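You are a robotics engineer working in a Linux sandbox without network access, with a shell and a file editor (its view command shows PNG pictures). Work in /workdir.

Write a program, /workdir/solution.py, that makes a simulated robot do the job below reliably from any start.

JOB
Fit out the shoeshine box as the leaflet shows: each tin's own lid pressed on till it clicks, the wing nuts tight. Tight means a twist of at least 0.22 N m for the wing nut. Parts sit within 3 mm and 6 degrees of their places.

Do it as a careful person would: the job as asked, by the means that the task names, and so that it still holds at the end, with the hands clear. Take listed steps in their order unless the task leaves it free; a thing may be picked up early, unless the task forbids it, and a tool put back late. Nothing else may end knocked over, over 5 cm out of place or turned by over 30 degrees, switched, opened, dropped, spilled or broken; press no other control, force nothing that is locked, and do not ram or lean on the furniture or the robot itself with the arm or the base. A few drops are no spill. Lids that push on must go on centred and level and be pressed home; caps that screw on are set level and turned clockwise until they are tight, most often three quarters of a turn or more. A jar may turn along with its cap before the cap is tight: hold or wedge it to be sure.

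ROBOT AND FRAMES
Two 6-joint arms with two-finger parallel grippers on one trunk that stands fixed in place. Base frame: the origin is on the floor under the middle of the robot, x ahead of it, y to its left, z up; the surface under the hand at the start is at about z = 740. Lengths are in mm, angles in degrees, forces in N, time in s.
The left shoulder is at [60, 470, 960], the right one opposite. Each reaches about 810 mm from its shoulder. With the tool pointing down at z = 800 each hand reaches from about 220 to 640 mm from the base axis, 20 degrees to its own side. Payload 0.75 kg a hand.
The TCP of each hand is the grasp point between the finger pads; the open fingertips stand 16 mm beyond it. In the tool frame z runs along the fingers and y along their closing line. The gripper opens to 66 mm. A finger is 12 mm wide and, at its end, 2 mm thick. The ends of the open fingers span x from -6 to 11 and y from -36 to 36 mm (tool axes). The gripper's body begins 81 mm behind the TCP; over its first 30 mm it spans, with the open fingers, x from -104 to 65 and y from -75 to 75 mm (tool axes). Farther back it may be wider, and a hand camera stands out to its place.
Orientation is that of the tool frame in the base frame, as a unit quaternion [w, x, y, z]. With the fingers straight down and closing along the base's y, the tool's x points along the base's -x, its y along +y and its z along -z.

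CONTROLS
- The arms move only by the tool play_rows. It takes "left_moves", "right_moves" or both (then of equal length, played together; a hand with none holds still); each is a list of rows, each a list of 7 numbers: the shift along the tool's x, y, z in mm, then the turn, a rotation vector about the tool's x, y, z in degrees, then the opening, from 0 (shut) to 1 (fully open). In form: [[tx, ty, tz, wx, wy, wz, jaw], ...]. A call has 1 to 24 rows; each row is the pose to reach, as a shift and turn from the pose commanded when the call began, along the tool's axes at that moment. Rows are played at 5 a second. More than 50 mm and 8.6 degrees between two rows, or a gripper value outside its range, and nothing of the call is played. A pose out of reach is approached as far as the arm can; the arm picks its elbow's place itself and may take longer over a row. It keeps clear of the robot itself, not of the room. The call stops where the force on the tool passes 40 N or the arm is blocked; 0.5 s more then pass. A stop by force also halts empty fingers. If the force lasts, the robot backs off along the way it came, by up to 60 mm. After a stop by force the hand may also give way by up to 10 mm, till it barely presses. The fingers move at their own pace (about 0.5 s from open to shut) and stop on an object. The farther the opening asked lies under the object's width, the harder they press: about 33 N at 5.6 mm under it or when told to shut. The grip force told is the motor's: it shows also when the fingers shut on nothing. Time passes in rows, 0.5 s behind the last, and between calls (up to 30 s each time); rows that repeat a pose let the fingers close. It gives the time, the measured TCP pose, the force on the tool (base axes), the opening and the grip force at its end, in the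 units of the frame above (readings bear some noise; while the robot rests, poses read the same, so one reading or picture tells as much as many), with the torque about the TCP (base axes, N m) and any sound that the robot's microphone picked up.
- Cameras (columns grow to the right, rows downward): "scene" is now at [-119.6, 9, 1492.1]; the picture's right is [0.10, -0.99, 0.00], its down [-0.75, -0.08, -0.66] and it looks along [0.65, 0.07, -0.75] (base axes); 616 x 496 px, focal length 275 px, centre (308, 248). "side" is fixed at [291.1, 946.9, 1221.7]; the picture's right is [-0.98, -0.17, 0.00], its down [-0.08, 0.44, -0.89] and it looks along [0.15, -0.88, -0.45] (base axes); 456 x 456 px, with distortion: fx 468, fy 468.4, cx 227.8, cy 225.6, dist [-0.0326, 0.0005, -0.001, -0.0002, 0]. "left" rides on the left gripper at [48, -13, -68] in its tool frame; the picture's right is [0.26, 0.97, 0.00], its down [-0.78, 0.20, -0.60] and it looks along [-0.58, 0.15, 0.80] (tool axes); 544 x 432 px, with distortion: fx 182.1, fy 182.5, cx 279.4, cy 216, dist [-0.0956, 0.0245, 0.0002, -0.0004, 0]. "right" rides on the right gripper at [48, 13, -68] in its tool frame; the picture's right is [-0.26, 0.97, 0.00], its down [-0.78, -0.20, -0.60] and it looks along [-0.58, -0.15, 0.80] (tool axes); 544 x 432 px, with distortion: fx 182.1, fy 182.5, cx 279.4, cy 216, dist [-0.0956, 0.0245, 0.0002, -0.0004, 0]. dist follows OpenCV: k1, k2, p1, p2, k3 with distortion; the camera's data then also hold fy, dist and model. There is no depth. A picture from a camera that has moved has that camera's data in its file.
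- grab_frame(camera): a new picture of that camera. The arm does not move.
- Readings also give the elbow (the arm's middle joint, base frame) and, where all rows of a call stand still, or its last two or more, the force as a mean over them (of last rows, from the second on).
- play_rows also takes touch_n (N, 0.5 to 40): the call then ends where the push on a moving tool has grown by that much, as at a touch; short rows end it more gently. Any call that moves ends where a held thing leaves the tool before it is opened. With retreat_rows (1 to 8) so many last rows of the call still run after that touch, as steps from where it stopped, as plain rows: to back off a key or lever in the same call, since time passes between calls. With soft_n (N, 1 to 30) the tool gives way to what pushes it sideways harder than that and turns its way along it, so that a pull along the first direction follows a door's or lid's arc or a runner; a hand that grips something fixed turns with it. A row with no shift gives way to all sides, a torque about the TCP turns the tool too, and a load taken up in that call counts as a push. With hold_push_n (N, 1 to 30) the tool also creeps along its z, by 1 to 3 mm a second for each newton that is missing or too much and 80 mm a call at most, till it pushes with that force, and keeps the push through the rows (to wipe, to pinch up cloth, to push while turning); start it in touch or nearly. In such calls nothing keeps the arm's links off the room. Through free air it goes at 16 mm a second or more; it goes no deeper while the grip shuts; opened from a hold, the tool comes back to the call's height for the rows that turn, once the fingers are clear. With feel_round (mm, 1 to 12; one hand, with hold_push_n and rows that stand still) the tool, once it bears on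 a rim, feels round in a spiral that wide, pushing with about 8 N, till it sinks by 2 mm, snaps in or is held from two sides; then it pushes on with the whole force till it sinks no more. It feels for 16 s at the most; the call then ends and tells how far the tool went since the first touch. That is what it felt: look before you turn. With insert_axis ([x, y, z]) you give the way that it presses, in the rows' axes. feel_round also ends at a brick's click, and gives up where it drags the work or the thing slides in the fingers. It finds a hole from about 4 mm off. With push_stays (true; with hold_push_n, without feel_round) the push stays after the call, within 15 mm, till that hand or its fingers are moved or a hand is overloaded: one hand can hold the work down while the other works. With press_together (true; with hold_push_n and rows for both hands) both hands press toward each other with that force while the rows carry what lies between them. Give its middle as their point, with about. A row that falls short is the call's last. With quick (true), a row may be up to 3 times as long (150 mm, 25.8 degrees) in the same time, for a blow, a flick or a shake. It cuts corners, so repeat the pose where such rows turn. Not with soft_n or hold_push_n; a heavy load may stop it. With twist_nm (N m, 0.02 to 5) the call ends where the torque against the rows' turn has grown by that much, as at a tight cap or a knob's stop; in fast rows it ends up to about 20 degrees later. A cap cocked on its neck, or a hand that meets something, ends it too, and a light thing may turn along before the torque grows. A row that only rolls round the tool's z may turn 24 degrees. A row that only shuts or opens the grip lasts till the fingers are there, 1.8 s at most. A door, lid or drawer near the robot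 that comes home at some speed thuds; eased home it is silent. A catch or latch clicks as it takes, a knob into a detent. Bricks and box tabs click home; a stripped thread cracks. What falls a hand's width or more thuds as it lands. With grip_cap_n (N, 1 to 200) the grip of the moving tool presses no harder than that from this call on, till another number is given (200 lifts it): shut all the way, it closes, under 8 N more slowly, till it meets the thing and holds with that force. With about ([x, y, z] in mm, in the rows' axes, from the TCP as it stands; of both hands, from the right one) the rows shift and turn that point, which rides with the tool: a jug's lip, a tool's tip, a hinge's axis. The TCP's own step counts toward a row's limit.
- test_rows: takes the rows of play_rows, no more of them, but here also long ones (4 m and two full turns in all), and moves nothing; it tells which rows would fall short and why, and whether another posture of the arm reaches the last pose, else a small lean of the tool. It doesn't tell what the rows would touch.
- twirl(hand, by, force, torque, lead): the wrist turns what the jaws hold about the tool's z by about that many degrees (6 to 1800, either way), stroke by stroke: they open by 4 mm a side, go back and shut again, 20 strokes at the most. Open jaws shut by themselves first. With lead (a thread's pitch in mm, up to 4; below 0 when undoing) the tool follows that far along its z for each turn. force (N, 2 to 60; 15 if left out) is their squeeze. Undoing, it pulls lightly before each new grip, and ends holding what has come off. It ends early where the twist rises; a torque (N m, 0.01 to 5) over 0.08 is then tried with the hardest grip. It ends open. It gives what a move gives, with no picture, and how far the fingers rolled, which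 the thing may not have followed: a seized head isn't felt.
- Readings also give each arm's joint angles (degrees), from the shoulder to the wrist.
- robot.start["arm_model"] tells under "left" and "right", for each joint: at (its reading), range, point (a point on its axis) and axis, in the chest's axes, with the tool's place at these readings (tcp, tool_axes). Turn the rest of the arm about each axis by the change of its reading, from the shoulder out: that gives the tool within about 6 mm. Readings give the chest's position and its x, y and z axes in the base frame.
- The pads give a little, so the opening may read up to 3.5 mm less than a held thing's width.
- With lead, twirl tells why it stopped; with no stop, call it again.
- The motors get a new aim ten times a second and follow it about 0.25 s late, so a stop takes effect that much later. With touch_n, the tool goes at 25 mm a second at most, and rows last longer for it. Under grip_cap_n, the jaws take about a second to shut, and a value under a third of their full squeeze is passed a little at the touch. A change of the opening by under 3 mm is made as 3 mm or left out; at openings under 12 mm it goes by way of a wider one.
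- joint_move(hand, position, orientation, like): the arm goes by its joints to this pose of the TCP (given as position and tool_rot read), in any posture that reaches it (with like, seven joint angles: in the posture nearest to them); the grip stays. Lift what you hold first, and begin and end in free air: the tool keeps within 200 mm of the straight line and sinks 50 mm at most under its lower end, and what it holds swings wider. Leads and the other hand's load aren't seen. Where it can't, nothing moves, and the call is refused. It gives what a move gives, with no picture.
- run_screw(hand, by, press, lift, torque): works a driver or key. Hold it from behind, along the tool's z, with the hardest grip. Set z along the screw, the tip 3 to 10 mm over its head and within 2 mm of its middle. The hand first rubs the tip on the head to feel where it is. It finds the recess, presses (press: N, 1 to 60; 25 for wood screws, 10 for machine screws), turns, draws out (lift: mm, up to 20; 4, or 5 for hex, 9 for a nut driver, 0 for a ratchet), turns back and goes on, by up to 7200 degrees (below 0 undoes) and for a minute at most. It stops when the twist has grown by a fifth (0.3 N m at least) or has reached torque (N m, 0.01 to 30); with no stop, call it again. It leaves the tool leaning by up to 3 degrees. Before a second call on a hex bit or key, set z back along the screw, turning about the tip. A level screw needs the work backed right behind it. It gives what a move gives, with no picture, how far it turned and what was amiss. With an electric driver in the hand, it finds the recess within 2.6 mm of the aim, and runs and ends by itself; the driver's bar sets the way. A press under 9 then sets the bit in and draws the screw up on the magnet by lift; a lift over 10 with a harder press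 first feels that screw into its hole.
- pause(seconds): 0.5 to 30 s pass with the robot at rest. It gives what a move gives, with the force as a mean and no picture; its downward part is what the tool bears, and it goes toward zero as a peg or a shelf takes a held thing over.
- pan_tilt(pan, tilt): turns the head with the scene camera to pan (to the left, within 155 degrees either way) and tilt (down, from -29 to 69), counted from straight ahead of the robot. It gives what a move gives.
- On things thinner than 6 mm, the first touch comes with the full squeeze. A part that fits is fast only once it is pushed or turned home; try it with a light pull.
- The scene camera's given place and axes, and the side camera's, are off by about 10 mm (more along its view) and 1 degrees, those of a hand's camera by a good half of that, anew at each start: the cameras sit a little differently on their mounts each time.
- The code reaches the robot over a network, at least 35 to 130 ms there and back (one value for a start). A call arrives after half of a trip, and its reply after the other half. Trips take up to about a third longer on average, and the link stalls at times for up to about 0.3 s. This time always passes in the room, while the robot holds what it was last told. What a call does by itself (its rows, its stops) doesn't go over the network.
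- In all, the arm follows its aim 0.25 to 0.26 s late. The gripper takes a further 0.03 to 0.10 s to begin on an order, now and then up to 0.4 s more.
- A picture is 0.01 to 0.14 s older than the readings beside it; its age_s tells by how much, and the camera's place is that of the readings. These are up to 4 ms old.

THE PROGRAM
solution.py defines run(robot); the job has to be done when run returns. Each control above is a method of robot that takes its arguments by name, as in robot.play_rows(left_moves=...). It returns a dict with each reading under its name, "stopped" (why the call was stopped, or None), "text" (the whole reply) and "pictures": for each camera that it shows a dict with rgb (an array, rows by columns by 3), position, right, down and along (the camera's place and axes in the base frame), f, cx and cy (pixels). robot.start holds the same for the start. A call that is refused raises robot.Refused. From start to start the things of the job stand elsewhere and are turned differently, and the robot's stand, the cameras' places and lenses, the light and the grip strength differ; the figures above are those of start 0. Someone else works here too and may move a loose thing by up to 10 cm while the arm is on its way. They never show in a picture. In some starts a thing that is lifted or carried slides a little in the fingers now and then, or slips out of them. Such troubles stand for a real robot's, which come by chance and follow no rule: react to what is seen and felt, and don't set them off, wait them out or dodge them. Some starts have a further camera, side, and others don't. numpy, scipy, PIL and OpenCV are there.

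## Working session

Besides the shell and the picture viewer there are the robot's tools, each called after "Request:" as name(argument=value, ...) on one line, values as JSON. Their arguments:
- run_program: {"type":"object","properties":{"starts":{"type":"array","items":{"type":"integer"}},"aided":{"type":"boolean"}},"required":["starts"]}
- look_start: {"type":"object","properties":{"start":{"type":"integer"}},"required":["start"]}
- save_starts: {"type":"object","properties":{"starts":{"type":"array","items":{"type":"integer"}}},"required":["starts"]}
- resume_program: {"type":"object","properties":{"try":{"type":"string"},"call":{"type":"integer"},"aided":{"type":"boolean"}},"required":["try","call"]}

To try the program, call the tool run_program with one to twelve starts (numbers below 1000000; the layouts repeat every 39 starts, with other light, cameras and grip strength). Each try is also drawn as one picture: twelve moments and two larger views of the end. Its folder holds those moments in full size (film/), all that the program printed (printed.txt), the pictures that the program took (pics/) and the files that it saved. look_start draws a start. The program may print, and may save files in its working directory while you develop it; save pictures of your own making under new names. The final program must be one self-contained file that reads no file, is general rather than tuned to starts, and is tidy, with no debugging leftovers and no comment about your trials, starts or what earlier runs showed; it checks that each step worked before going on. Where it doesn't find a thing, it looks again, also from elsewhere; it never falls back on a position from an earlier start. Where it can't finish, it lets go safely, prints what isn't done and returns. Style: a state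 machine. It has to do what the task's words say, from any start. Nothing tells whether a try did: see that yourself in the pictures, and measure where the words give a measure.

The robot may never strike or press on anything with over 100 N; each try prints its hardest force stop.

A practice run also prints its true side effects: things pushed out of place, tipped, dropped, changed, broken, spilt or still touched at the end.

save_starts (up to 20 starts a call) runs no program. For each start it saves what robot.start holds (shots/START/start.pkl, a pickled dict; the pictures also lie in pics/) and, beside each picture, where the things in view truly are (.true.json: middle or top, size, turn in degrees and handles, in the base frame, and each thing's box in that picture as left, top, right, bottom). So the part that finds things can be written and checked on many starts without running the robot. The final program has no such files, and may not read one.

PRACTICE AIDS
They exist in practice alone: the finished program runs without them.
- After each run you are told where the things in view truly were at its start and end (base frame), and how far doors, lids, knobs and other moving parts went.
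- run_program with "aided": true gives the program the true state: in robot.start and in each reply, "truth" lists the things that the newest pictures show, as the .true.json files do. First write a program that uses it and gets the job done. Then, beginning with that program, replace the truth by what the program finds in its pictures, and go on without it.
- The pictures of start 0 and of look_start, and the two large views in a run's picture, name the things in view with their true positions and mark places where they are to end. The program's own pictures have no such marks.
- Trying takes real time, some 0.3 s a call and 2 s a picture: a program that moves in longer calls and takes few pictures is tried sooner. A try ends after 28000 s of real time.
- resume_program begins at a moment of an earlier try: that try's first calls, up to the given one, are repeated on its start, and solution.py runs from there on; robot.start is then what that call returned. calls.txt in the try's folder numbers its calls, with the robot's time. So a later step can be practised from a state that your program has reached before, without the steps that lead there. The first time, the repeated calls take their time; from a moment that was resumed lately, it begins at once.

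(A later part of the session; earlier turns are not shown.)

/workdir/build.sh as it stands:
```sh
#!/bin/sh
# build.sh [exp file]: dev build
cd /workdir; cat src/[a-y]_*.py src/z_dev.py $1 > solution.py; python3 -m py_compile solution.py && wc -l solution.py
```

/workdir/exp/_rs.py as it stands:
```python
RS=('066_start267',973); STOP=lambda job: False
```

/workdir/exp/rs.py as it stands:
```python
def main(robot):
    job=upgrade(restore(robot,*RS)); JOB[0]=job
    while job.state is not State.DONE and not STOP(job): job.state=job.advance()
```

```bash
cd /workdir && cat src/j_job.py
```

```text
# ---------------------------------------------------------------- the job

COLOURS = ("black", "brown", "neutral")
THINGS = [("leaflet", "leaflet", None), ("box", "box", None), ("footrest bar", "bar", None), ("foot pad", "pad", None),
          ("pad's rest", "rest", None), ("rack", "rack", None), ("long divider", "long", None),
          *[("short divider", "short", None)] * 2, *[(f"{c}-capped bottle", "bottle", c) for c in ("blue", "red")],
          *[(f"{c} {kind}", kind, c) for c in COLOURS for kind in ("tin", "lid")],
          *[("dauber", "dauber", None)] * 2, *[("wing nut", "nut", None)] * 2]
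LEAFLET = [("long", None, flat(0, 0, DECK_Z)),
           *[("short", None, flat(x, 0, DECK_Z, 90)) for x in (-CROSS_X, CROSS_X)],
           *[(kind, colour, flat(x, -ROW_Y, z)) for kind, z in (("tin", POCKET_Z), ("lid", POCKET_Z + LID_SEAT))
             for colour, x in zip(COLOURS, (-POCKET_X, 0, POCKET_X))],
           ("bottle", "blue", flat(-POCKET_X, ROW_Y, POCKET_Z)),
           *[("dauber", None, flat(x, ROW_Y, POCKET_Z)) for x in (-DAUBER_X, DAUBER_X)],
           ("bottle", "red", flat(POCKET_X, ROW_Y, POCKET_Z)),
           ("bar", None, flat(0, 0, GABLE_Z)),
           *[("nut", None, flat(x, 0, GABLE_Z + BAR_HEIGHT)) for x in (-STUD_X, STUD_X)],
           ("pad", None, flat(0, 0, GABLE_Z + BAR_HEIGHT - PEG_LENGTH))]
DROPS = {"tin": range(0, 19, 2), "lid": range(8, 19, 2), "nut": (4,), "pad": (0, 3, 6)}
LAST_GRASPS = {"nut": pinches((0, 0, 4), 16.5, 14, most=0)}
SLIDING_KINDS = ("bar", "pad")
MOST_TROUBLES = 8


class State(enum.Enum):
    SURVEY = enum.auto()
    LOOK_OVER = enum.auto()
    SEARCH = enum.auto()
    TRACE = enum.auto()
    PLAN = enum.auto()
    MOVE_BOX = enum.auto()
    SLIDE = enum.auto()
    APPROACH = enum.auto()
    PICK = enum.auto()
    SET_DOWN = enum.auto()
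    HAND_OVER = enum.auto()
    LAY_DOWN = enum.auto()
    INSERT = enum.auto()
    VERIFY = enum.auto()
    CHECK = enum.auto()
    NUDGE = enum.auto()
    PRESS = enum.auto()
    SCREW = enum.auto()
    RECOVER = enum.auto()
    FINISH = enum.auto()
    DONE = enum.auto()


class Task:
    """One part's place in the box, and how far the work on it has come."""

    def __init__(self, box, kind, colour, seat):
        self.kind, self.colour, self.seat = kind, colour, seat
        self.goal = Goal(box, seat, DROPS.get(kind, (0,)), LAST_GRASPS.get(kind))
        self.thing, self.done = None, False
        self.troubles = self.slides = self.nudges = self.presses = 0

    def suits(self, thing):
        return (thing.kind, thing.colour) == (self.kind, self.colour)


class Job:
    """The state machine: each state is the method of its name, which gives the next state."""

    def __init__(self, robot):
        self.cell = Cell(robot)
        self.planner, self.finder = Planner(self.cell), Finder(self.cell)
        self.things = [self.cell.add(*entry) for entry in THINGS]
        self.layout, self.box = Layout(self.cell, self.planner), self.cell.first("box")
        self.hands = Hands(self.cell, self.planner, self.finder, self.layout)
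        self.tasks = [Task(self.box, *entry) for entry in LEAFLET]
        self.state, self.searches, self.box_place, self.haul = State.SURVEY, 0, None, None
        self.thing, self.leg, self.tries, self.handed = None, None, 0, False

    @property
    def task(self):
        return next((task for task in self.tasks if not task.done), self.tasks[-1])

    def run(self):
        while self.state is not State.DONE:
            self.state = self.advance()

    def advance(self):
        try:
            return getattr(self, self.state.name.lower())()
        except Exception as trouble:
            print(f"{self.state.name}: {trouble}")
            self.task.troubles += 1
            if self.state is State.FINISH:
                return State.DONE
            return State.RECOVER if self.task.troubles <= MOST_TROUBLES + 3 else State.FINISH

    def survey(self):
        """Clear the head's view, find the large things, and look at all the table with both hands."""
        paths = {arm: self.planner.sweep(arm, arm.q, arm.joints(PARK[arm.hand])) for arm in self.cell.arms.values()}
        length = max(map(len, paths.values()))
        self.cell.play({arm: (path + path[-1:] * (length - len(path)), FULL_OPENING) for arm, path in paths.items()})
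        self.cell.robot.pan_tilt(pan=0, tilt=48)
        views = [self.cell.picture()]
        for arm in self.cell.arms.values():
            for T in vantages(arm):
                arm.follow(self.planner.sweep(arm, arm.q, arm.joints(T)))
                views.append(self.cell.picture(arm))
            arm.follow(self.planner.sweep(arm, arm.q, paths[arm][-1]))
        self.finder.take_bearings(views)
        self.finder.find_all(self.things, views)
        return State.PLAN

    def look_over(self):
        self.hands.park()
        self.finder.refresh()
        return State.PLAN

    def search(self):
        """Look for what is missing with both hands, from other places each time."""
        views = []
        self.searches += 1
        for arm in self.cell.arms.values():
            for T in vantages(arm, 1.0):
                with contextlib.suppress(Trouble):
                    self.planner.travel(arm, T, FULL_OPENING)
                    views.append(self.cell.picture(arm))
                    self.finder.follow_up(views[-1:], [self.box, self.finder.table])
            self.hands.park()
        views.append(self.cell.picture())
        self.finder.find_all([t for t in self.things if t.local is None], views)
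        if self.has_work:
            return State.PLAN
        for thing in [t for t in self.things if t.local is None and self.task.suits(t)][:1]:
            thing.last = self.finder.locate(thing, views)[1]
        raise Trouble("a part is missing")

    def trace(self):
        """Find a lost thing again; one that has come to lie at its seat is left there and checked."""
        thing, task = next(t for t in self.things if t.lost), self.task
        self.hands.trace(thing)
        if task.suits(thing) and not task.thing and self.box.known and not thing.fallen:
            off = inv(task.goal.T) @ thing.T
            if norm(off[:3, 3]) < 15 and (thing.kind in ROUND_KINDS + ("nut",) or abs(wrap(yaw_of(off), 180)) < 6):
                thing.hand_to(self.box, *SEATED)
                self.thing, task.thing, thing.seated = thing, thing, True
                return State.SCREW if thing.kind == "nut" else State.CHECK
        return State.LOOK_OVER

    def spares(self):
        return [t for t in self.things if t.known and not t.seated and self.task.suits(t)]

    @property
    def has_work(self):
        """Whether the box and a part for the task at hand are known."""
        return self.box.known and bool(self.task.thing or self.spares())

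    def plan(self):
        """Decide what is to be moved next, and how."""
        if self.thing and isinstance(self.thing.parent, Arm):
            return self.plan_held()
        if self.task.done or self.task.troubles > MOST_TROUBLES:
            return State.FINISH
        if any(thing.lost for thing in self.things):
            return State.TRACE
        if not self.has_work or self.searches < 2 and not all(thing.known for thing in self.things):
            return State.SEARCH
        if not self.box_is_set:
            return self.plan_box()
        if self.task.thing:
            return State.VERIFY
        return self.plan_part()

    def plan_part(self):
        """Choose a part for the task at hand and its next leg; where there is none, what has to give way."""
        if self.task.kind == "lid":
            tin = next(task.thing for task in self.tasks if (task.kind, task.colour) == ("tin", self.task.colour))
            self.task.goal.local = flat(*(tin.local[:2, 3] + 0.4 * (self.task.seat - tin.local)[:2, 3]), self.task.seat[2, 3])
        spares = sorted(self.spares(), key=lambda t: norm((t.T - self.task.goal.T)[:3, 3]) + 500 * (not t.parent and not t.fallen))
        self.thing, self.leg = next(((t, leg) for t in spares if (leg := self.layout.route(t, self.task.goal))), (spares[0], None))
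        if self.leg is None:
            self.task.troubles += 0.5
            self.task.goal.leeway = min(1.5, self.task.goal.leeway + 0.5)
            self.thing, self.leg = self.layout.make_way(self.thing, self.task.goal)
        if self.leg:
            return State.APPROACH
        if self.thing.fallen or self.thing.kind in SLIDING_KINDS + DISCS + ("nut",) and not self.thing.parent:
            return State.SLIDE
        self.thing.lose()
        raise Trouble(f"there is no way to bring the {self.thing.name}")

    @property
    def box_is_set(self):
        """Whether the box stands where it was put; the fuller it is, the farther it may have strayed."""
        if not self.box.known or self.box_place is None:
            return False
        strayed = norm(unstep(inv(self.box_place) @ self.box.T) * vec(1, 1, 1, 3, 3, 3))
        return self.layout.bar.seated or strayed < (50 if self.tasks[0].done else 25)

    def plan_held(self):
        """A part in a hand gets two tries at its place; else it is stood up to be taken anew, handed over or laid down."""
        thing, task = self.thing, self.task
        wanted = task.suits(thing) and self.box.known and self.box_place is not None and (self.tries < 2 or thing.kind in DIVIDERS)
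        self.leg = self.layout.put_away(thing.parent, [task.goal] if wanted and task.goal.admits(thing) else [])
        if self.leg:
            return State.INSERT if self.leg.goal.parent else State.SET_DOWN
        return State.LAY_DOWN if self.handed or thing.kind == "nut" else State.HAND_OVER

    def plan_box(self):
        """Choose where the box is to stand; whatever is in its way is moved first."""
        stuck = collections.Counter()
        for landing in self.layout.landings()[:400]:
            if any(stuck[thing] > 1 for thing in landing.blockers) or stuck.total() > 12:
                continue
            if not self.tasks[0].done and not self.admits_divider(landing):
                continue
            stays = np.array_equal(landing.T, self.box.T)
            self.haul = None if stays else self.layout.haul(landing.T)
            pull = [self.box.T] if stays else self.haul.pull
            blockers = landing.blockers + [t for t in self.layout.touched(pull[1:], 5) if t.kind in GRASPS]
            if blockers:
                self.thing = min(blockers, key=lambda thing: thing.kind == "bar")
                self.leg = self.layout.aside(self.thing, [self.box.T, landing.T] + pull[-1:] * (self.thing.kind != "bar"))
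                if self.leg:
                    return State.APPROACH
                stuck[self.thing] += 1
            elif not stays:
                return State.MOVE_BOX
            else:
                self.box_place = self.box.T
                if self.box.T[1, 0] > 0 and not self.tasks[0].done:
                    self.tasks[1:3] = sorted(self.tasks[1:3], key=lambda task: -task.goal.T[1, 3])
                return State.PLAN
        self.thing = next((thing for thing in stuck if thing.kind in SLIDING_KINDS), None)
        if self.thing:
            return State.SLIDE
        raise Trouble("there is no room for the box")

    def admits_divider(self, landing):
        """Whether a hand could take the long divider from the rack and put it in, were the box at a landing."""
        with contextlib.ExitStack() as stack:
            stack.enter_context(self.box.imagined(None, landing.T))
            for thing in landing.blockers:
                stack.enter_context(thing.imagined(None, None))
            return self.layout.direct(self.cell.first("long"), self.tasks[0].goal, 12.0) is not None

    def move_box(self):
        self.hands.haul(self.haul)
        return State.LOOK_OVER

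    def slide(self):
        """Slide a part that no hand can take where it lies to where one can, by its top and from its side in turn."""
        thing, task = self.thing, self.task
        task.troubles, task.slides = task.troubles + 0.5, task.slides + 1
        try:
            ways = self.layout.ways_in(thing)
            if task.slides % 2 and thing.kind in SLIDING_KINDS:
                way = self.hands.drag(thing, ways[0], 0)
            else:
                way = self.hands.push(thing, ways)
            thing.local = shifted(thing.T, way)
        finally:
            thing.lose()
        return State.LOOK_OVER

    def approach(self):
        if self.hands.approach(self.leg, self.thing):
            return State.PICK
        self.task.troubles += 0.5
        self.hands.retreat(self.leg.arm)
        return State.PLAN

    def pick(self):
        self.tries, self.handed = 0, False
        self.hands.pick(self.leg, self.thing)
        if self.leg.goal is None:
            return State.PLAN
        return State.INSERT if self.leg.goal.parent else State.SET_DOWN

    def set_down(self):
        self.hands.set_down(self.leg, self.thing)
        return State.LOOK_OVER

    def hand_over(self):
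        self.handed = True
        plan = self.planner.meeting(self.thing, self.task.goal if self.task.suits(self.thing) and self.box.known else None)
        if plan:
            self.hands.hand_over(plan, self.thing)
        return State.PLAN

    def lay_down(self):
        self.task.troubles += 0.5
        self.hands.lay_down(self.thing.parent)
        return State.LOOK_OVER

    def insert(self):
        self.tries += 1
        self.cell.sounds.clear()
        if self.thing.kind == "nut":
            self.hands.start_nut(self.leg, self.thing)
        else:
            self.hands.insert(self.leg, self.thing)
        if self.leg.goal is not self.task.goal:
            return State.LOOK_OVER
        self.task.thing, self.thing.seated = self.thing, True
        return State.VERIFY

    def verify(self):
        if self.task.kind == "nut":
            return State.SCREW
        self.hands.verify(self.task.thing, self.task.goal.local)
        return State.CHECK

    def misfit(self, task):
        """How far a task's part is from its seat: sideways, in height, and tilted."""
        off = inv(task.seat) @ task.thing.local
        return norm(off[:2, 3]), off[2, 3], tilt_of(off)

    def check(self):
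        """See that the part sits in its place, and go on to press it home if it is a lid."""
        task = self.task
        aside, high, tilt = self.misfit(task)
        if aside > 3 or high > 2.5 + (task.kind == "lid") or tilt > 4.5:
            if task.kind in DISCS and aside < 14 and task.nudges < 7:
                return State.NUDGE
            task.thing.seated = False
            raise Trouble(f"the {task.thing.name} does not sit right")
        if task.kind == "lid" and not any("snap" in sound for sound in self.cell.sounds):
            if task.presses < 2:
                return State.PRESS
            task.thing.lose()
            raise Trouble(f"the {task.thing.name} does not click")
        task.done = True
        self.cell.sounds.clear()
        return State.LOOK_OVER

    def nudge(self):
        """A lid that hangs on its tin's rim has to go toward its high side, a tin on its pocket's rim toward its low side."""
        task, thing = self.task, self.task.thing
        task.nudges += 1
        way, lean = (task.goal.T - thing.T)[:3, 3] * vec(1, 1, 0), thing.T[:3, 2] * vec(1, 1, 0)
        way = unit(way + lean * (25 if task.kind == "tin" else -25)) * max(3, norm(way))
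        if (task.kind == "tin") == (task.nudges % 2 == 1):
            with contextlib.suppress(Trouble):
                self.hands.push(thing, [way])
                return State.VERIFY
        self.hands.drag(thing, way, 6 if tilt_of(thing.T) < 12 else 14)
        return State.VERIFY

    def press(self):
        self.task.presses += 1
        self.hands.press(self.task.thing)
        return State.VERIFY

    def screw(self):
        self.hands.screw(self.task.thing)
        self.task.done = True
        return State.LOOK_OVER

    def recover(self):
        """Draw the hands back. A part that has left the fingers has to be looked for."""
        if self.task.thing and not (self.task.thing.seated and self.task.thing.parent):
            self.task.thing.seated = False
            self.task.thing, self.task.nudges, self.task.presses = None, 0, 0
        for arm in self.cell.arms.values():
            held = arm.held
            if held and arm.width < max(arm.grasp.width - 6, 1.2):
                held.lose()
            if self.planner.clearance(arm, arm.q, arm.width, self.planner.obstacles(arm), 15, arm.held) < 15:
                if not arm.held:
                    arm.grip(min(FULL_OPENING, arm.width + 8))
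                self.hands.retreat(arm)
        return State.LOOK_OVER if self.finder.table.known else State.SURVEY

    def finish(self):
        left = [f"{task.colour or ''} {task.kind}".strip() for task in self.tasks if not task.done]
        print("not done: " + ", ".join(left) if left else "the box is fitted out")
        for arm in self.cell.arms.values():
            if arm.held:
                self.hands.lay_down(arm)
        self.hands.park()
        return State.DONE


def run(robot):
    Job(robot).run()
```

```bash
cd /workdir && cat exp/dbg.py exp/full.py rs.sh; grep -n "checkpoint\|CK\|ck " runs/069_start293/trace.txt | tail -20
```

```text
def fs(f): return '-' if f is None else '%.2f/%.0f%s'%(f.score,f.amount,'W' if f.doubt[0]>1 else '')
def f1(v): return '('+' '.join('%.1f'%x for x in v)+')'
JOB=[None]
def true_of(job,thing):
    """truth of the thing: relative to box when in it"""
    R=job.cell.robot; c=at(thing.T,thing.shape.middle)
    ts=[t for t in R.last_truth if kind_of(t['name'])==thing.kind and (thing.colour is None or thing.colour in t['name'])]
    if not ts: return ''
    t=min(ts,key=lambda t:norm(vec(*t['centre'])-c)); b=[t for t in R.last_truth if 'box' in t['name']]
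    if b and thing.parent is not None: return 'true in box %s tilt %s'%(f1(at(inv(tpose(b[0])),vec(*t['centre'][:2],t['foot_top_z'][0]))),t['tilt'])
    return 'true %s yaw %s tilt %s'%(t['centre'],t['yaw'],t['tilt'])
_advance=Job.advance
def _adv(self):
    JOB[0]=self; s=self.state; t=time.process_time()
    if s.name in('PLAN','INSERT','VERIFY','MOVE_BOX','RECOVER'): keep(self)
    n=BASE[0]+len(LOG)-1; r=_advance(self); x=''
    if s.name=='PLAN' and r.name=='APPROACH':
        p=self.leg; x='%s at %s -> %s %s cost %.1f lean %.0f drop %s'%(self.thing.name,f1(self.thing.T[:3,3]),p.goal and ('box' if p.goal.parent else f1(p.goal.T[:3,3])),p.arm.hand,p.cost,180-tilt_of(p.grasp.tool),p.place and p.place.drop)
    if r.name=='MOVE_BOX': x='%s %.0f -> %s %.0f pull %d'%(f1(self.box.T[:2,3]),yaw_of(self.box.T),f1(self.haul.goal[:2,3]),yaw_of(self.haul.goal),len(self.haul.pull))
    if s.name=='MOVE_BOX' and self.box.known: x='%s %.1f %s'%(f1(self.box.T[:2,3]),yaw_of(self.box.T),true_of(self,self.box))
    if s.name in('SURVEY','LOOK_OVER','SEARCH'): x='missing %s'%[t.name for t in self.things if not t.known]*any(not t.known for t in self.things)
    if s.name in('VERIFY','SET_DOWN','SCREW','SLIDE') and self.thing.known: x='%s %s'%(f1(self.misfit(self.task)) if self.task.thing and self.task.thing.known else f1(self.thing.T[:3,3]),true_of(self,self.thing))
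    note('== [%d-%d] t%.0f cpu%.0f %s -> %s %s'%(n,BASE[0]+len(LOG)-1,self.cell.robot.clock,time.process_time()-t,s.name,r.name,x))
    return r
Job.advance=_adv
_m2=Cell.measure
FITS=[]
def _m3(self,view,thing,*a,**k):
    f=_m2(self,view,thing,*a,**k); FITS.append((thing,f)); return f
Cell.measure=_m3
_look=Cell.look
def _lk(self,arm,*things):
    if not things: return _look(self,arm)
    del FITS[:]; before=things[-1].local; r=_look(self,arm,*things); th=things[-1]; j=JOB[0]; x=''
    if j and th.parent and j.leg and th is j.thing and j.leg.goal and j.leg.goal.parent:
        o=inv(j.leg.goal.T)@th.T
        if norm(o[:2,3])<20: x='seat %s tilt %.1f'%(f1(o[:3,3]),tilt_of(o))
    say('  look',arm.hand[0] if arm else 'h',' '.join(t.kind+' '+fs(f) for t,f in FITS),'d',f1(unstep(inv(before)@th.local)),x,'w%.1f'%arm.width if arm else '')
    return r
Cell.look=_lk
_ver=Hands.verify
def _vf(self,th,b):
    del RATES[:]
    try: _ver(self,th,b)
    finally: say('  verify',th.kind,' '.join('%.2f'%r for r in RATES),'d',th.known and f1(unstep(inv(b)@th.local)))
RATES=[]
_rate=Finder.rate
def _rt(self,*a):
    r=_rate(self,*a); RATES.append(r[0]); return r
Finder.rate=_rt
Hands.verify=_vf
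_find_all=Finder.find_all
def _fa(self,things,views,near=None):
    miss=[t for t in things if not t.known]; _find_all(self,things,views,near)
    if miss and JOB[0] and JOB[0].state.name!='SURVEY': say('  refind',[(t.name,t.known and f1(t.T[:2,3])) for t in miss])
Finder.find_all=_fa
_tighten=Hands.tighten
def _tg(self,arm,idle):
    t0,q0=arm.twist,arm.q[5]; r=_tighten(self,arm,idle); say('  tighten idle %.2f from %.2f to %.2f in %.0f deg'%(idle,t0,arm.twist,arm.q[5]-q0),r); return r
Hands.tighten=_tg
def upgrade(job):
    job.finder.ghosts=getattr(job.finder,'ghosts',[])
    job.cell.sounds=getattr(job.cell,'sounds',[])
    job.hands.helper=getattr(job.hands,'helper',None)
    job.searches=getattr(job,'searches',0)
    job.handed=getattr(job,'handed',False)
    for a in job.cell.arms.values(): a.grasp=getattr(a,'grasp',job.leg.grasp if job.leg else None)
    for t in job.cell.things: t.last=getattr(t,'last',None); t.dropped=getattr(t,'dropped',False)
    for t in job.tasks:
        for k,v in dict(seat=t.goal.local,nudges=0,presses=0,slides=0).items():
            if not hasattr(t,k): setattr(t,k,v)
    for t in job.tasks: t.goal.leeway=getattr(t.goal,'leeway',0.0); t.goal.drops=DROPS.get(t.kind,(0,))
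    if job.leg and job.leg.goal: job.leg.goal.leeway=getattr(job.leg.goal,'leeway',0.0)
    return job
_locate=Finder.locate
def _lc(self,thing,views,*a):
    t=time.process_time(); r=_locate(self,thing,views,*a); R=self.cell.robot
    ts=[(q['centre'],q['tilt']) for q in R.last_truth if kind_of(q['name'])==thing.kind and (thing.colour is None or thing.colour in q['name'])]
    say('  locate',thing.name,len(views),'merit %.2f'%r[0],r[1] is not None and '%s tilt %.0f yaw %.0f'%(f1(at(r[1],thing.shape.middle)),tilt_of(r[1]),math.degrees(math.atan2(r[1][1,2],r[1][0,2]))),r[2],'cpu %.0f'%(time.process_time()-t),'true',ts); return r
Finder.locate=_lc
_to=Finder.turn_over
def _tov(self,thing,views):
    del RATES[:]; _to(self,thing,views); say('  turn_over',thing.name,' '.join('%.2f'%r for r in RATES),'tilt %.0f'%tilt_of(thing.T),[(round(norm(v.frame().T[:3,3]-thing.middle)),round(math.degrees(math.acos(unit(v.frame().T[:3,3]-thing.middle)[2])))) for v in views])
Finder.turn_over=_tov
def _wrap(name):
    f=getattr(Job,name)
    def g(self):
        try: return f(self)
        except Trouble: raise
        except Exception: traceback.print_exc(file=sys.stdout); note(traceback.format_exc()); raise
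    setattr(Job,name,g)
for _s in State:
    if _s.name!='DONE': _wrap(_s.name.lower())
def main(robot): Job(robot).run()
#!/bin/bash
# rs.sh TRY CALL "stop-expression" [extra files]
echo "RS=('$1',$2); STOP=lambda job: ${3:-False}" > exp/_rs.py
./build.sh "exp/dbg.py exp/_rs.py exp/rs.py $4"
235:== [456-459] t762 cpu1 VERIFY -> CHECK (0.7 0.2 0.1) true in box (-94.2 38.7 5.0) tilt 0
236:== [459-459] t762 cpu0 CHECK -> LOOK_OVER 
240:== [461-464] t778 cpu0 APPROACH -> PICK 
243:== [464-472] t786 cpu0 PICK -> INSERT 
257:== [504-505] t826 cpu0 VERIFY -> CHECK (0.2 0.1 0.1) true in box (-20.4 39.6 5.0) tilt 0
258:== [505-505] t826 cpu0 CHECK -> LOOK_OVER 
262:== [508-510] t840 cpu0 APPROACH -> PICK 
265:== [510-517] t846 cpu0 PICK -> INSERT 
275:== [536-537] t876 cpu0 VERIFY -> CHECK (1.2 -0.2 0.4) true in box (21.8 38.7 5.0) tilt 0
276:== [537-537] t876 cpu0 CHECK -> LOOK_OVER 
280:== [540-543] t888 cpu0 APPROACH -> PICK 
283:== [543-550] t895 cpu0 PICK -> INSERT 
291:== [567-568] t913 cpu0 VERIFY -> CHECK (1.1 0.2 0.3) true in box (96.2 38.4 5.0) tilt 0
292:== [568-568] t913 cpu0 CHECK -> LOOK_OVER 
296:== [571-573] t924 cpu0 APPROACH -> PICK 
299:== [573-579] t930 cpu0 PICK -> INSERT 
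307:== [596-597] t950 cpu0 VERIFY -> CHECK (0.2 0.3 0.1) true in box (0.0 0.0 122.0) tilt 0
308:== [597-597] t950 cpu0 CHECK -> LOOK_OVER 
312:== [599-603] t964 cpu1 APPROACH -> PICK 
315:== [603-610] t971 cpu0 PICK -> INSERT 
```

```bash
cd /workdir && cat src/i_hands.py
```

```text
# ---------------------------------------------------------------- what the hands do

PARK = {hand: pose((250, -side * 520, 1080), DOWN) for hand, side in SIDE.items()}
ENTRY = {"long": 32, "short": 35, "tin": 7, "lid": 8, "bottle": 7, "dauber": 7, "bar": 28, "nut": 12, "pad": 12}
FEEL_PUSH = {"tin": 4, "bottle": 4, "bar": 6, "nut": 3, "pad": 6}
PECKS = [(0, 0)] * 3 + [(r * math.cos(2.4 * k), r * math.sin(2.4 * k)) for k, r in enumerate(np.linspace(0.6, 1.6, 10))]
LID_TOP, PRESS_FORCES, DRAG_FORCE = 10.4, (8, 16, 24, 30, 36), 5.0
SEATED, PERCHED = (0.8, 0.8, 0.3, 0.3, 0.3, 0.3), (10, 10, 8, 3, 3, 3)
ASKEW = {"long": (1, 0.5, 3, 0.3, 2, 0.2), "short": (1, 0.5, 3, 0.3, 4, 0.3), "bar": (1, 1, 4, 3, 2, 0.5), "pad": (3, 3, 3, 4, 4, 2)}
THIN_KINDS = DIVIDERS + ("nut",)
SURE_MERITS = (1.12, 1.02, 0.96, 0.92, 0.88, 0.85)
THREAD_START, STEADY_FORCE = 6.0, 12.0
SNUG, TIGHT, FIRM = 0.15, 0.33, 0.4


class Hands:
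    """The moves of the job. Each checks that it worked and raises Trouble if it did not."""

    def __init__(self, cell, planner, finder, layout):
        self.cell, self.planner, self.finder, self.layout = cell, planner, finder, layout
        self.box, self.bar, self.helper = cell.first("box"), cell.first("bar"), None

    def park(self, but=None):
        self.helper = None
        for arm in sorted(self.cell.arms.values(), key=lambda arm: -arm.T[2, 3]):
            if arm is not but and not arm.held and norm(unstep(inv(PARK[arm.hand]) @ arm.read)) > 40:
                self.planner.travel(arm, arm.tool_at(joints_for(arm.hand, PARK[arm.hand])))

    def retreat(self, arm, height=45):
        """Draw a hand up and away from whatever it touches. A held thing that sticks fast is put back and left there."""
        start, thing = arm.T, arm.held
        ways = (lifted(start, height), lifted(start, height / 2), start @ pose((0, 0, -height)))
        path = next(filter(None, (arm.line(T, 8) for T in ways)), None)
        if path:
            with contextlib.suppress(Trouble):
                arm.follow(path, free=not thing)
            if thing and norm((arm.tool_at(path[-1]) - arm.T)[:3, 3]) > 12:
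                arm.go(start, 5, free=False)
                thing.lose()
                arm.grip(arm.grasp.loose)
                self.retreat(arm, height)

    @staticmethod
    def holds(arm):
        return max(arm.grasp.width - 4, 1.2) < arm.width < arm.grasp.width + 2.5

    def check_hold(self, arm):
        if not self.holds(arm):
            raise Trouble(f"the {arm.hand} hand has no proper hold")

    def clasp(self, plan, thing):
        """Shut the fingers on a thing; if they hold it, it goes along with them from now on."""
        arm = plan.arm
        arm.grasp, local = plan.grasp, inv(arm.T) @ thing.T @ plan.pick.twin
        closing = plan.grasp.width + (vec(8, 4, 0, -4) if thing.fallen else vec(0))
        arm.grip(*closing[closing > 12], SHUT)
        if self.holds(arm):
            thing.put(arm, local, 1, 1, 1.5, 2, 2, 1.5)
            thing.seated = False

    def near(self, thing):
        """The large things that help to place a hand near a thing."""
        return [t for t in (self.box, self.bar) if t is not thing and t.known and not isinstance(t.parent, Arm)
                and norm((t.T - thing.T)[:3, 3]) < 330]

    def watch(self, arm, thing):
        """Look at a thing at the box, with the other hand too if it helps; the box has to show where it is expected."""
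        things = [self.box] + [self.bar] * (self.bar.seated and thing is not self.bar) + [thing]
        if not any([self.box in self.cell.look(eye, *things)[1] for eye in (arm, self.helper) if eye]):
            if self.helper or not arm.held:
                raise Trouble("the box is not where it was")
            self.call_helper(arm, thing)
            self.watch(arm, thing)

    def call_helper(self, arm, thing):
        """Bring the idle hand to where it sees the held thing's foot from another side, and a divider by its face."""
        if not self.helper:
            foot = at(thing.T, (STUD_X * (thing is self.bar) * SIDE[arm.hand] * np.sign(thing.T[1, 0]), 0, 0))
            eyes = [at(arm.T, arm.camera.local[:3, 3])]
            if thing.kind in DIVIDERS:
                foot, eyes = thing.middle, [thing.middle + thing.T[:3, :3] @ ry(angle) @ EZ for angle in range(-90, 91, 20)]
            helper, T = self.planner.vantage(foot, eyes)
            self.planner.travel(helper, T, FULL_OPENING)
            self.helper = helper

    @staticmethod
    def above(thing, hold, height):
        """The tool's pose over a grasp, with its fingertips so high above the thing."""
        tool = thing.T @ hold
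        return lifted(tool, at(thing.T, thing.shape.points)[:, 2].max() - at(tool, PINCH)[2] + height)

    def approach(self, plan, thing):
        """Bring the open hand over a thing and look at it. Tells whether the plan's grasp still fits."""
        arm, hold, expected = plan.arm, plan.pick.twin @ plan.grasp.tool, thing.T
        self.planner.travel(arm, self.above(thing, hold, 28), plan.grasp.wide)
        view, shown = self.cell.look(arm, *self.near(thing), thing)
        if thing not in shown and not thing.parent and not self.finder.confirm(thing, view):
            raise Trouble(f"the {thing.name} is not where it was")
        if thing.kind in DIVIDERS and thing.fallen:
            self.finder.turn_over(thing, [view])
        q, obstacles = arm.joints(thing.T @ hold), self.planner.obstacles(arm, [thing])
        return (norm((thing.T - expected)[:3, 3]) < 20 and q is not None
                and self.planner.clearance(arm, q, plan.grasp.wide, obstacles, 1) > 0)

    def pick(self, plan, thing):
        arm, hold = plan.arm, plan.pick.twin @ plan.grasp.tool
        arm.go(self.above(thing, hold, 9), 10)
        self.cell.look(arm, thing)
        arm.settle(self.above(thing, hold, 8), 2.0)
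        if thing.fallen and thing.kind in THIN_KINDS:
            arm.go(raised(thing.T @ hold, 6), 5)
            arm.settle(raised(thing.T @ hold, 6), 0.8)
            arm.go(raised(thing.T @ hold, -2.5), 1.5, free=False)
        else:
            arm.go(thing.T @ hold, 7)
            arm.settle(thing.T @ hold, 1.5)
        lift = ENTRY[thing.kind] + 15 if thing.parent else 30
        self.clasp(plan, thing)
        self.check_hold(arm)
        arm.go(raised(arm.T, lift), 5)
        self.check_hold(arm)
        self.cell.look(arm, thing)

    def hand_over(self, plan, thing):
        """Let the other hand take the held thing over in the air."""
        giver, taker = thing.parent, plan.arm

        def tool(back):
            return thing.T @ plan.pick.twin @ plan.grasp.tool @ pose((0, 0, -back))

        self.park(but=giver)
        self.planner.travel(giver, plan.goal.T @ inv(thing.local))
        self.planner.travel(taker, tool(55), plan.grasp.wide)
        for back in (35, 20, 0):
            self.check_hold(giver)
            if not (self.cell.look(giver, thing)[1] + self.cell.look(taker, thing)[1]):
                raise Trouble(f"the {thing.name} does not show in the hand")
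            taker.go(tool(back), 5)
        taker.settle(tool(0), 1.2)
        self.clasp(plan, thing)
        idle = self.cell.other(thing.parent)
        idle.grip(min(FULL_OPENING, idle.grasp.width + 10))
        idle.go(idle.T @ pose((0, 0, -55)), 5)
        self.park(but=thing.parent)
        self.check_hold(taker)
        self.cell.look(taker, thing)

    def stance_for(self, plan, thing):
        """The stance at a plan's goal for the thing as it now lies in the hand."""
        grasp = plan.grasp._replace(tool=inv(thing.local))
        return self.planner.placing(plan.arm, thing, grasp, plan.goal, 40.0) or plan.place

    def let_go(self, plan, thing, parent):
        """Unload the arm, open the fingers as far as there is room, and draw them up."""
        arm, grasp = plan.arm, plan.grasp
        self.park(but=arm)
        obstacles = self.planner.obstacles(arm)
        openings = np.linspace(grasp.wide, grasp.loose, 5)
        arm.grip(SHUT)
        thing.hand_to(parent, 0.5, 0.5, 1, 1, 1, 0.5)
        arm.grip(next((o for o in openings if self.planner.clearance(arm, arm.q, o, obstacles, 2) > 1.5), grasp.loose))
        self.retreat(arm, 45)

    def set_down(self, plan, thing):
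        """Stand the held thing on the table or on the bar."""
        arm = plan.arm
        place = plan.goal.T @ self.stance_for(plan, thing).twin
        self.planner.travel(arm, raised(place, 30) @ inv(thing.local))
        self.check_hold(arm)
        self.cell.look(arm, *self.near(thing), thing)
        arm.go(raised(place, 6) @ inv(thing.local), 6)
        self.cell.look(arm, thing)
        arm.go(raised(place, -1.5) @ inv(thing.local), 2, free=False)
        self.check_hold(arm)
        self.let_go(plan, thing, None)
        thing.put(None, flat(*thing.T[:2, 3], place[2, 3], yaw_of(thing.T)), self.finder.doubt(thing))
        self.cell.look(arm, thing)

    def lay_down(self, arm):
        """Get rid of a held thing that can't be stood up: on a free spot if there is one, else where it is."""
        thing, tool = arm.held, self.planner.bedding(arm)
        if tool is not None:
            with contextlib.suppress(Trouble):
                self.planner.travel(arm, raised(tool, 30))
                self.cell.look(arm, *self.near(thing), thing)
                arm.go(raised(tool, 6), 6)
                arm.go(raised(tool, -1), 2, free=False)
                arm.grip(SHUT)
        thing.lose()
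        arm.grip(arm.grasp.wide)
        self.retreat(arm, 80)

    def hover(self, plan, thing, seat):
        """Bring the held thing just over its seat in the box, looking at both as it comes nearer."""
        arm, entry = plan.arm, ENTRY[thing.kind]

        def aim(height, swing=0):
            return self.box.T @ raised(seat, height) @ flat(0, 0, 0, swing) @ inv(thing.local)

        def room(swing):
            q = arm.joints(aim(entry + 24, swing))
            return -99 if q is None else self.planner.clearance(arm, q, arm.width, self.planner.obstacles(arm), 9, thing) - strain(q)

        swing = max((20, -20, 15, -15, 25, -25), key=room) if thing.kind == "long" else 0
        self.planner.travel(arm, aim(max(entry + 24, 45), swing))
        for height, swing in [(entry + 14, swing)] * bool(swing) + [(entry + 12, 0), (entry + 4, 0)]:
            self.check_hold(arm)
            self.watch(arm, thing)
            arm.go(aim(height, swing), 5)

    def height(self, thing, seat):
        return (inv(self.box.T @ seat) @ thing.T)[2, 3]

    def sink(self, plan, thing, seat, floor):
        """Lower the held thing into its seat down to floor: straight if it goes, else feeling or pecking for it."""
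        arm, entry = plan.arm, ENTRY[thing.kind]
        for count, peck in enumerate(PECKS[:4] if thing.kind in FEEL_PUSH else PECKS):
            def aim(height):
                return self.box.T @ shifted(seat, (*peck, height)) @ inv(thing.local)
            if count or thing.kind == "dauber":
                with contextlib.suppress(Trouble):
                    self.call_helper(arm, thing)
            self.watch(arm, thing)
            if floor > entry - 3:
                return arm.poise(aim(floor), thing.local[:3, 3])
            arm.settle(aim(entry + 2.5))
            for stop in sorted({max(floor, entry - 4.5), floor}, reverse=True):
                arm.go(aim(stop), 1.5 if stop > entry - 8 else 3, free=False)
                if self.height(thing, seat) > stop + 2.5:
                    break
            if self.height(thing, seat) > floor + 2.5 and thing.kind in FEEL_PUSH:
                arm.follow([arm.q] * 2, hold_push_n=FEEL_PUSH[thing.kind], feel_round=3, insert_axis=(-arm.T[2, :3]).tolist())
            self.check_hold(arm)
            self.watch(arm, thing)
            if self.height(thing, seat) < floor + 3:
                return None
            arm.go(raised(arm.T, entry + 4 - self.height(thing, seat)), 3)
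        raise Trouble(f"the {thing.name} does not go in")

    def sway_down(self, arm, divider, start, depth, across, along):
        """Lower the held divider from the pose start, while it sways along its slots and each of its ends across."""
        path = []
        for k in range(round(4 * depth)):
            one, other = across * math.sin(k / 1.9), across * math.cos(k / 1.9)
            sway = flat(along * math.sin(k / 1.3), (one + other) / 2, -k / 4, math.degrees((one - other) / 2 / divider.shape.high[0]))
            path.append(arm.joints(start @ sway @ inv(divider.local)))
        if any(q is None for q in path):
            raise Trouble(f"the {arm.hand} arm can't reach there")
        arm.follow(path, free=False)
        self.check_hold(arm)
        self.watch(arm, divider)

    def slot_in(self, arm, divider, seat):
        """Get both ends of a divider into their slots, then a short one's notch over the long one, and push it home."""
        entry = ENTRY[divider.kind]
        with contextlib.suppress(Trouble):
            self.call_helper(arm, divider)
        for sway in (1.2, 1.8, 2.2):
            self.watch(arm, divider)
            arm.settle(self.box.T @ raised(seat, entry + 3) @ inv(divider.local), 0.7)
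            self.watch(arm, divider)
            self.sway_down(arm, divider, self.box.T @ raised(seat, entry + 1), entry - 23, sway, 0.7 * sway)
            ends = at(inv(self.box.T) @ divider.T, corners(vec(-1, 1) * divider.shape.high[0], [0], [0]))
            if ends[:, 2].max() < WALL_Z - 1.5:
                break
            arm.go(raised(arm.T, entry + 8 - self.height(divider, seat)), 3)
        else:
            raise Trouble(f"the {divider.name} does not go in")
        for sway in (0.8, 1.6):
            if divider.kind == "short" and self.height(divider, seat) > 15:
                arm.go(raised(arm.T, 21 - self.height(divider, seat)), 2, free=False)
                self.sway_down(arm, divider, divider.T, 11, 0, sway)
        arm.go(raised(arm.T, -1.5 - self.height(divider, seat)), 2, free=False)
        self.watch(arm, divider)
        if self.height(divider, seat) > 15:
            raise Trouble(f"the {divider.name} does not go home")

    def insert(self, plan, thing):
        stance = self.stance_for(plan, thing)
        seat = plan.goal.local @ stance.twin
        self.hover(plan, thing, seat)
        if thing.kind in DIVIDERS:
            self.slot_in(plan.arm, thing, seat)
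        else:
            self.sink(plan, thing, seat, stance.drop)
        self.let_go(plan, thing, self.box)
        thing.put(self.box, seat, *SEATED)

    def look_at(self, point, views, close=False):
        """One more view of a point, from another side than these."""
        arm, T = self.planner.vantage(point, [view.frame().T[:3, 3] for view in views], close)
        self.park(but=arm)
        self.planner.travel(arm, T, FULL_OPENING)
        return self.cell.look(arm, *[t for t in (self.box, self.bar) if t.known and (t is self.box or t.seated)])

    def close_ups(self, thing):
        views = []
        for _ in range(2):
            views.append(self.look_at(thing.middle, views, True)[0])
        return views

    def trace(self, thing):
        """Find a thing that has slipped or been moved: look round its last place, from ever more sides till it is sure."""
        last, thing.last = thing.last[:3, 3], None
        self.park()
        views, point, guesses = [self.cell.picture()], np.r_[last[:2], TABLE_Z + 20], []
        for sure in (9,) * (thing.kind in DISCS) + SURE_MERITS:
            views.append(self.look_at(point, views[1:])[0])
            merit, T, doubt = self.finder.locate(thing, views, last, len(views) > 2, guesses[-3:])
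            if merit > 0.8:
                guesses.append((0.2, T, doubt))
            looked, point = point, at(T, thing.shape.middle) if merit > 0.7 else np.r_[last[:2] + RANDOM.normal(0, 50, 2), TABLE_Z + 20]
            if merit > sure and norm(point - looked) < (10 if doubt is PROPPED else 100):
                thing.put(None, T, *doubt)
                self.finder.follow_up(views[::-1], [thing])
                if thing.kind in DISCS and thing.dropped:
                    self.finder.turn_over(thing, self.close_ups(thing))
                elif thing.kind in DIVIDERS and thing.fallen:
                    self.finder.turn_over(thing, views)
                return self.finder.look_round(thing, views)
        self.finder.ghosts.append(last)
        raise Trouble(f"the {thing.name} is not to be seen")

    def verify(self, thing, seat):
        """Measure how a thing has come to lie in the box; from more sides, unless it plainly is in its seat."""
        thing.put(self.box, seat, *SEATED)
        top = at(thing.T, EZ * thing.shape.high[2])
        arm = next((arm for arm in self.cell.arms.values() if norm(arm.T[:3, 3] - top) < 130), None)
        view, shown = self.cell.look(arm, self.box) if arm else self.look_at(top, [])
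        if self.box not in shown:
            raise Trouble("the box is not where it was")
        views, doubt = [view], ASKEW.get(thing.kind, (4, 4, 2, 7, 7, 0))
        while True:
            seated = self.finder.rate(thing, self.box, seat, SEATED, views)[0]
            askew, local = self.finder.rate(thing, self.box, raised(seat, 3), doubt, views)
            askew -= (0.11 if len(views) == 1 else 0.05) + 0.25 * ((inv(seat) @ local)[2, 3] < -0.7)
            if seated > max(askew, 0.85) and len(views) > (thing.kind == "tin") or len(views) == 3:
                break
            views.append(self.look_at(top, views)[0])
        if max(seated, askew) < 0.62:
            thing.lose()
            raise Trouble(f"the {thing.name} is not in its place")
        thing.put(self.box, seat if seated > askew else local, *SEATED)
        self.finder.follow_up(views, [thing])

    def alight(self, arm, tool, ground):
        """Bring the shut fingertips down to a pose on or beside a thing, looking at that thing on the way."""
        tool, obstacles = inv(ground.T) @ tool, self.planner.obstacles(arm)
        rooms = {height: self.planner.clearance(arm, q, SHUT, obstacles, 10) for height in (40, 60, 80)
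                 if (q := arm.joints(raised(ground.T @ tool, height))) is not None}
        self.planner.travel(arm, raised(ground.T @ tool, max(rooms, key=rooms.get, default=40)), SHUT)
        for height in (30, 10):
            self.cell.look(arm, ground)
            arm.go(raised(ground.T @ tool, height), 7)
        arm.settle(raised(ground.T @ tool, 8), 1.2)
        arm.go(ground.T @ tool, 2, free=False)

    def touch(self, thing, point, busy=None):
        """Set the shut fingertips of the free hand that gets there best on a point of a thing. Gives that arm."""
        touched = [thing] + [t for t in self.cell.things if t.kind == "tin"]
        stances = [(stance, arm) for arm in self.cell.arms.values()
                   if arm is not busy and (stance := self.planner.poke(arm, point, self.planner.obstacles(arm, touched)))]
        if not stances:
            raise Trouble(f"no fingertip gets at the {thing.name}")
        stance, arm = min(stances, key=lambda pair: pair[0].cost)
        if not busy:
            self.park(but=arm)
        self.alight(arm, stance.tool, thing.parent or thing)
        return arm

    def press(self, lid):
        """Press a lid straight down, harder and harder, till it clicks."""
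        arm, known = self.touch(lid, at(lid.T, EZ * LID_TOP)), len(self.cell.sounds)
        touch = arm.q
        for force in PRESS_FORCES:
            stopped = arm.follow([arm.bearing(touch, -EZ * share * force) for share in (0.85, 1, 1)], free=False)["stopped"]
            if stopped or self.cell.sounds[known:]:
                break
        if not stopped:
            arm.follow([arm.bearing(touch, -EZ * share * force) for share in (0.6, 0.2)], free=False)
        self.retreat(arm)

    def drag(self, thing, way, ahead):
        """Draw a thing along way with a fingertip that bears on its top, so far ahead of its middle. Gives that way."""
        arm = self.touch(thing, thing.summit(unit(way) * ahead))
        path = [arm.q] * 2 + (arm.line(shifted(arm.T, way + 3 * unit(way)), 1.5) or [])
        arm.follow([arm.bearing(q, -EZ * DRAG_FORCE) for q in path], free=False)
        self.retreat(arm)
        return way

    def push(self, thing, ways):
        """Push a thing from the side along the first of some ways for which there is room. Gives that way."""
        self.park()
        way, shove = next(((way, shove) for way in ways if (shove := self.planner.shove(thing, way))), (None, None))
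        if not shove:
            raise Trouble(f"no fingertip gets beside the {thing.name}")
        arm, ground = shove.arm, thing.parent or thing
        end = inv(ground.T) @ shifted(shove.tool, shove.stroke)
        self.alight(arm, shove.tool, ground)
        arm.go(ground.T @ end, max(1.5, norm(way) / 16), free=False)
        arm.go(shifted(ground.T @ end, -5 * unit(shove.stroke)), 3, free=False)
        self.retreat(arm)
        return way

    def start_nut(self, plan, nut):
        """Set the held nut on its stud with the wrist wound back, and turn it under a light push."""
        arm = plan.arm
        seats = [plan.goal.local @ twin for twin in TWINS["tin"]]
        rolls = [(abs(SIDE[arm.hand] * q[5] + 155), k) for k, seat in enumerate(seats)
                 if (q := arm.joints(self.box.T @ seat @ inv(nut.local))) is not None]
        if not rolls:
            raise Trouble("the stud is out of reach")
        seat = seats[min(rolls)[1]]
        self.hover(plan, nut, seat)
        self.sink(plan, nut, seat, THREAD_START)
        self.park(but=arm)
        while SIDE[arm.hand] * arm.q[5] < 100:
            before = arm.q[5]
            reply = arm.roll(65, 6.5, -nut.local[:3, 2], about=nut.local[:3, 3].tolist(), hold_push_n=3, twist_nm=0.3)
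            if reply["stopped"] or abs(arm.q[5] - before) < 30:
                break
        self.check_hold(arm)
        height = self.height(nut, seat)
        self.let_go(plan, nut, self.box)
        nut.put(self.box, flat(*seat[:2, 3], seat[2, 3] + height, yaw_of(nut.local)), 0.3, 0.3, 1, 0.5, 0.5, 3)
        self.watch(arm, nut)

    def straddle(self, arm, nut):
        """The tool's pose with a finger on either side of a nut's hub, between its wings, the wrist wound back."""
        axis = flat(*nut.T[:3, 3], yaw_of(nut.T))
        tools = [axis @ pose((0, 0, 22), rz(yaw) @ DOWN) @ pose((-1, 0, 0)) for yaw in (-20, 160)]
        rolls = [(abs(SIDE[arm.hand] * q[5] + 60), k) for k, T in enumerate(tools) if (q := arm.joints(T)) is not None]
        if not rolls:
            raise Trouble("the stud is out of reach")
        return tools[min(rolls)[1]]

    def screw(self, nut):
        """Run a started nut down by its wings, half a turn a stroke, and tighten it."""
        arm = min(self.cell.arms.values(), key=lambda arm: reach(arm, nut.T[:3, 3]))
        self.planner.travel(arm, raised(self.straddle(arm, nut), 24), 50)
        idle, twist = [], 0.0
        for _ in range(16):
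            self.watch(arm, nut)
            tool = self.straddle(arm, nut)
            turn_back = SIDE[arm.hand] * (arm.joints(tool)[5] - arm.q[5])
            if abs(turn_back) > 20:
                arm.roll(turn_back, 20)
            arm.settle(tool, 0.8)
            arm.grip(20)
            begin = arm.q[5]
            if twist > SNUG or arm.roll(min(215, 160 - SIDE[arm.hand] * begin), 10, twist_nm=0.15)["stopped"]:
                twist = self.tighten(arm, float(np.median(idle or [0.08])))
            else:
                idle.append(arm.twist)
            turned = SIDE[arm.hand] * (arm.q[5] - begin)
            nut.local = nut.local @ flat(0, 0, -turned / 430, min(0, 35 - turned))
            nut.loosen(0, 0, 0.3, 0, 0, 8)
            arm.roll(-8, 8)
            arm.grip(50)
            if self.helper:
                self.retreat(self.helper)
                self.park(but=arm)
            if twist > TIGHT:
                self.retreat(arm, 35)
                self.cell.look(arm, self.box, nut)
                return
            arm.roll(8 - turned, 20)
        raise Trouble("the nut does not tighten")

    def tighten(self, arm, idle):
        """Turn on in small steps till the twist is well above that of the wrist alone. Gives by how much it is."""
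        twists = [abs(arm.twist) - abs(idle)]
        while len(twists) < 70 and SIDE[arm.hand] * arm.q[5] < 165:
            if np.mean(twists[-2:]) >= FIRM:
                return np.mean(twists[-2:])
            if not self.helper and sum(twist > 0.12 for twist in twists) > 20:
                self.steady(arm)
            arm.roll(1.0 if twists[-1] > 0.12 else 2.5, 5)
            twists.append(abs(arm.twist) - abs(idle))
        return np.mean(twists[-8:])

    def steady(self, arm):
        """Keep the box from turning along with a nut: the other hand bears on the far end of the bar."""
        helper = self.touch(self.bar, self.bar.summit(self.bar.T[:3, 0] * 105 * SIDE[arm.hand] * np.sign(self.bar.T[1, 0])), arm)
        helper.follow([helper.bearing(helper.q, -EZ * STEADY_FORCE)] * 2, free=False)
        self.helper = helper

    def pinch_stud(self, arm, x, lean):
        def tool(height):
            return raised(self.layout.stud_tool(arm, self.box.T, x, lean), height)
        self.planner.travel(arm, tool(40), 30)
        self.cell.measure(self.cell.picture(arm), self.box, doubts=self.box.doubts + [PERCHED])
        arm.go(tool(22), 8)
        self.cell.look(arm, self.box)
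        arm.go(tool(0), 6)
        arm.settle(tool(0), 1.0)
        arm.grasp = STUD_GRASP
        arm.grip(SHUT)
        self.check_hold(arm)

    def haul(self, haul):
        """Take the box by its two studs and set it down at its new place."""
        (near, near_x), (far, far_x) = haul.near, haul.far
        leans = self.layout.stud_leans(near, near_x, haul.pull + self.layout.carry(haul.pull[-1], haul.goal))
        self.pinch_stud(near, near_x, leans[0])
        if len(haul.pull) > 1:
            near.follow(self.layout.stud_path(near, near_x, haul.pull, leans), free=False)
            self.box.put(None, haul.pull[-1], 4, 6, 3, 1, 1.5, 2)
            self.check_hold(near)
            self.cell.look(None, self.box)
            self.cell.look(near, self.box)
        self.pinch_stud(far, far_x, self.layout.stud_leans(far, far_x, [self.box.T] + self.layout.carry(self.box.T, haul.goal))[0])
        for _ in range(5):
            self.carry((near, far) if near_x > 0 else (far, near), haul.goal)
            if norm((self.box.T - haul.goal)[:3, 3] * vec(0.5, 0.5, 1)) < 8 and abs(wrap(yaw_of(self.box.T) - yaw_of(haul.goal))) < 5:
                break
        self.box.put(None, flat(*self.box.T[:2, 3], TABLE_Z, yaw_of(self.box.T)), 4, 4, FLAT, FLAT, FLAT, 1.5)
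        self.cell.play({arm: ([arm.q], 30) for arm in (near, far)}, False)
        for arm in (near, far):
            self.retreat(arm, 40)
            self.cell.look(arm, self.box)

    def carry(self, arms, goal):
        """Take the box toward goal, from where the hands hold it by its studs (that at its +x end first)."""
        def follow_hands():
            ends = np.array([at(arm.T, STUD_HOLD) for arm in arms])
            x, y, z = ends[0] - ends[1]
            R = rz(math.degrees(math.atan2(y, x))) @ ry(-math.degrees(math.atan2(z, math.hypot(x, y))))
            self.box.put(None, pose(ends.mean(0), R) @ pose(-HOLD_Z * EZ), *PERCHED)
            return math.hypot(x, y, z) / 2

        half = follow_hands()
        poses, moves = [self.box.T] + self.layout.carry(self.box.T, goal), {}
        for arm, x in zip(arms, (half, -half)):
            self.check_hold(arm)
            leans = self.layout.stud_leans(arm, x, poses, [180 - tilt_of(inv(self.box.T) @ arm.T)])
            moves[arm] = self.layout.stud_path(arm, x, poses, leans), SHUT
        self.cell.play(moves, False)
        follow_hands()
```

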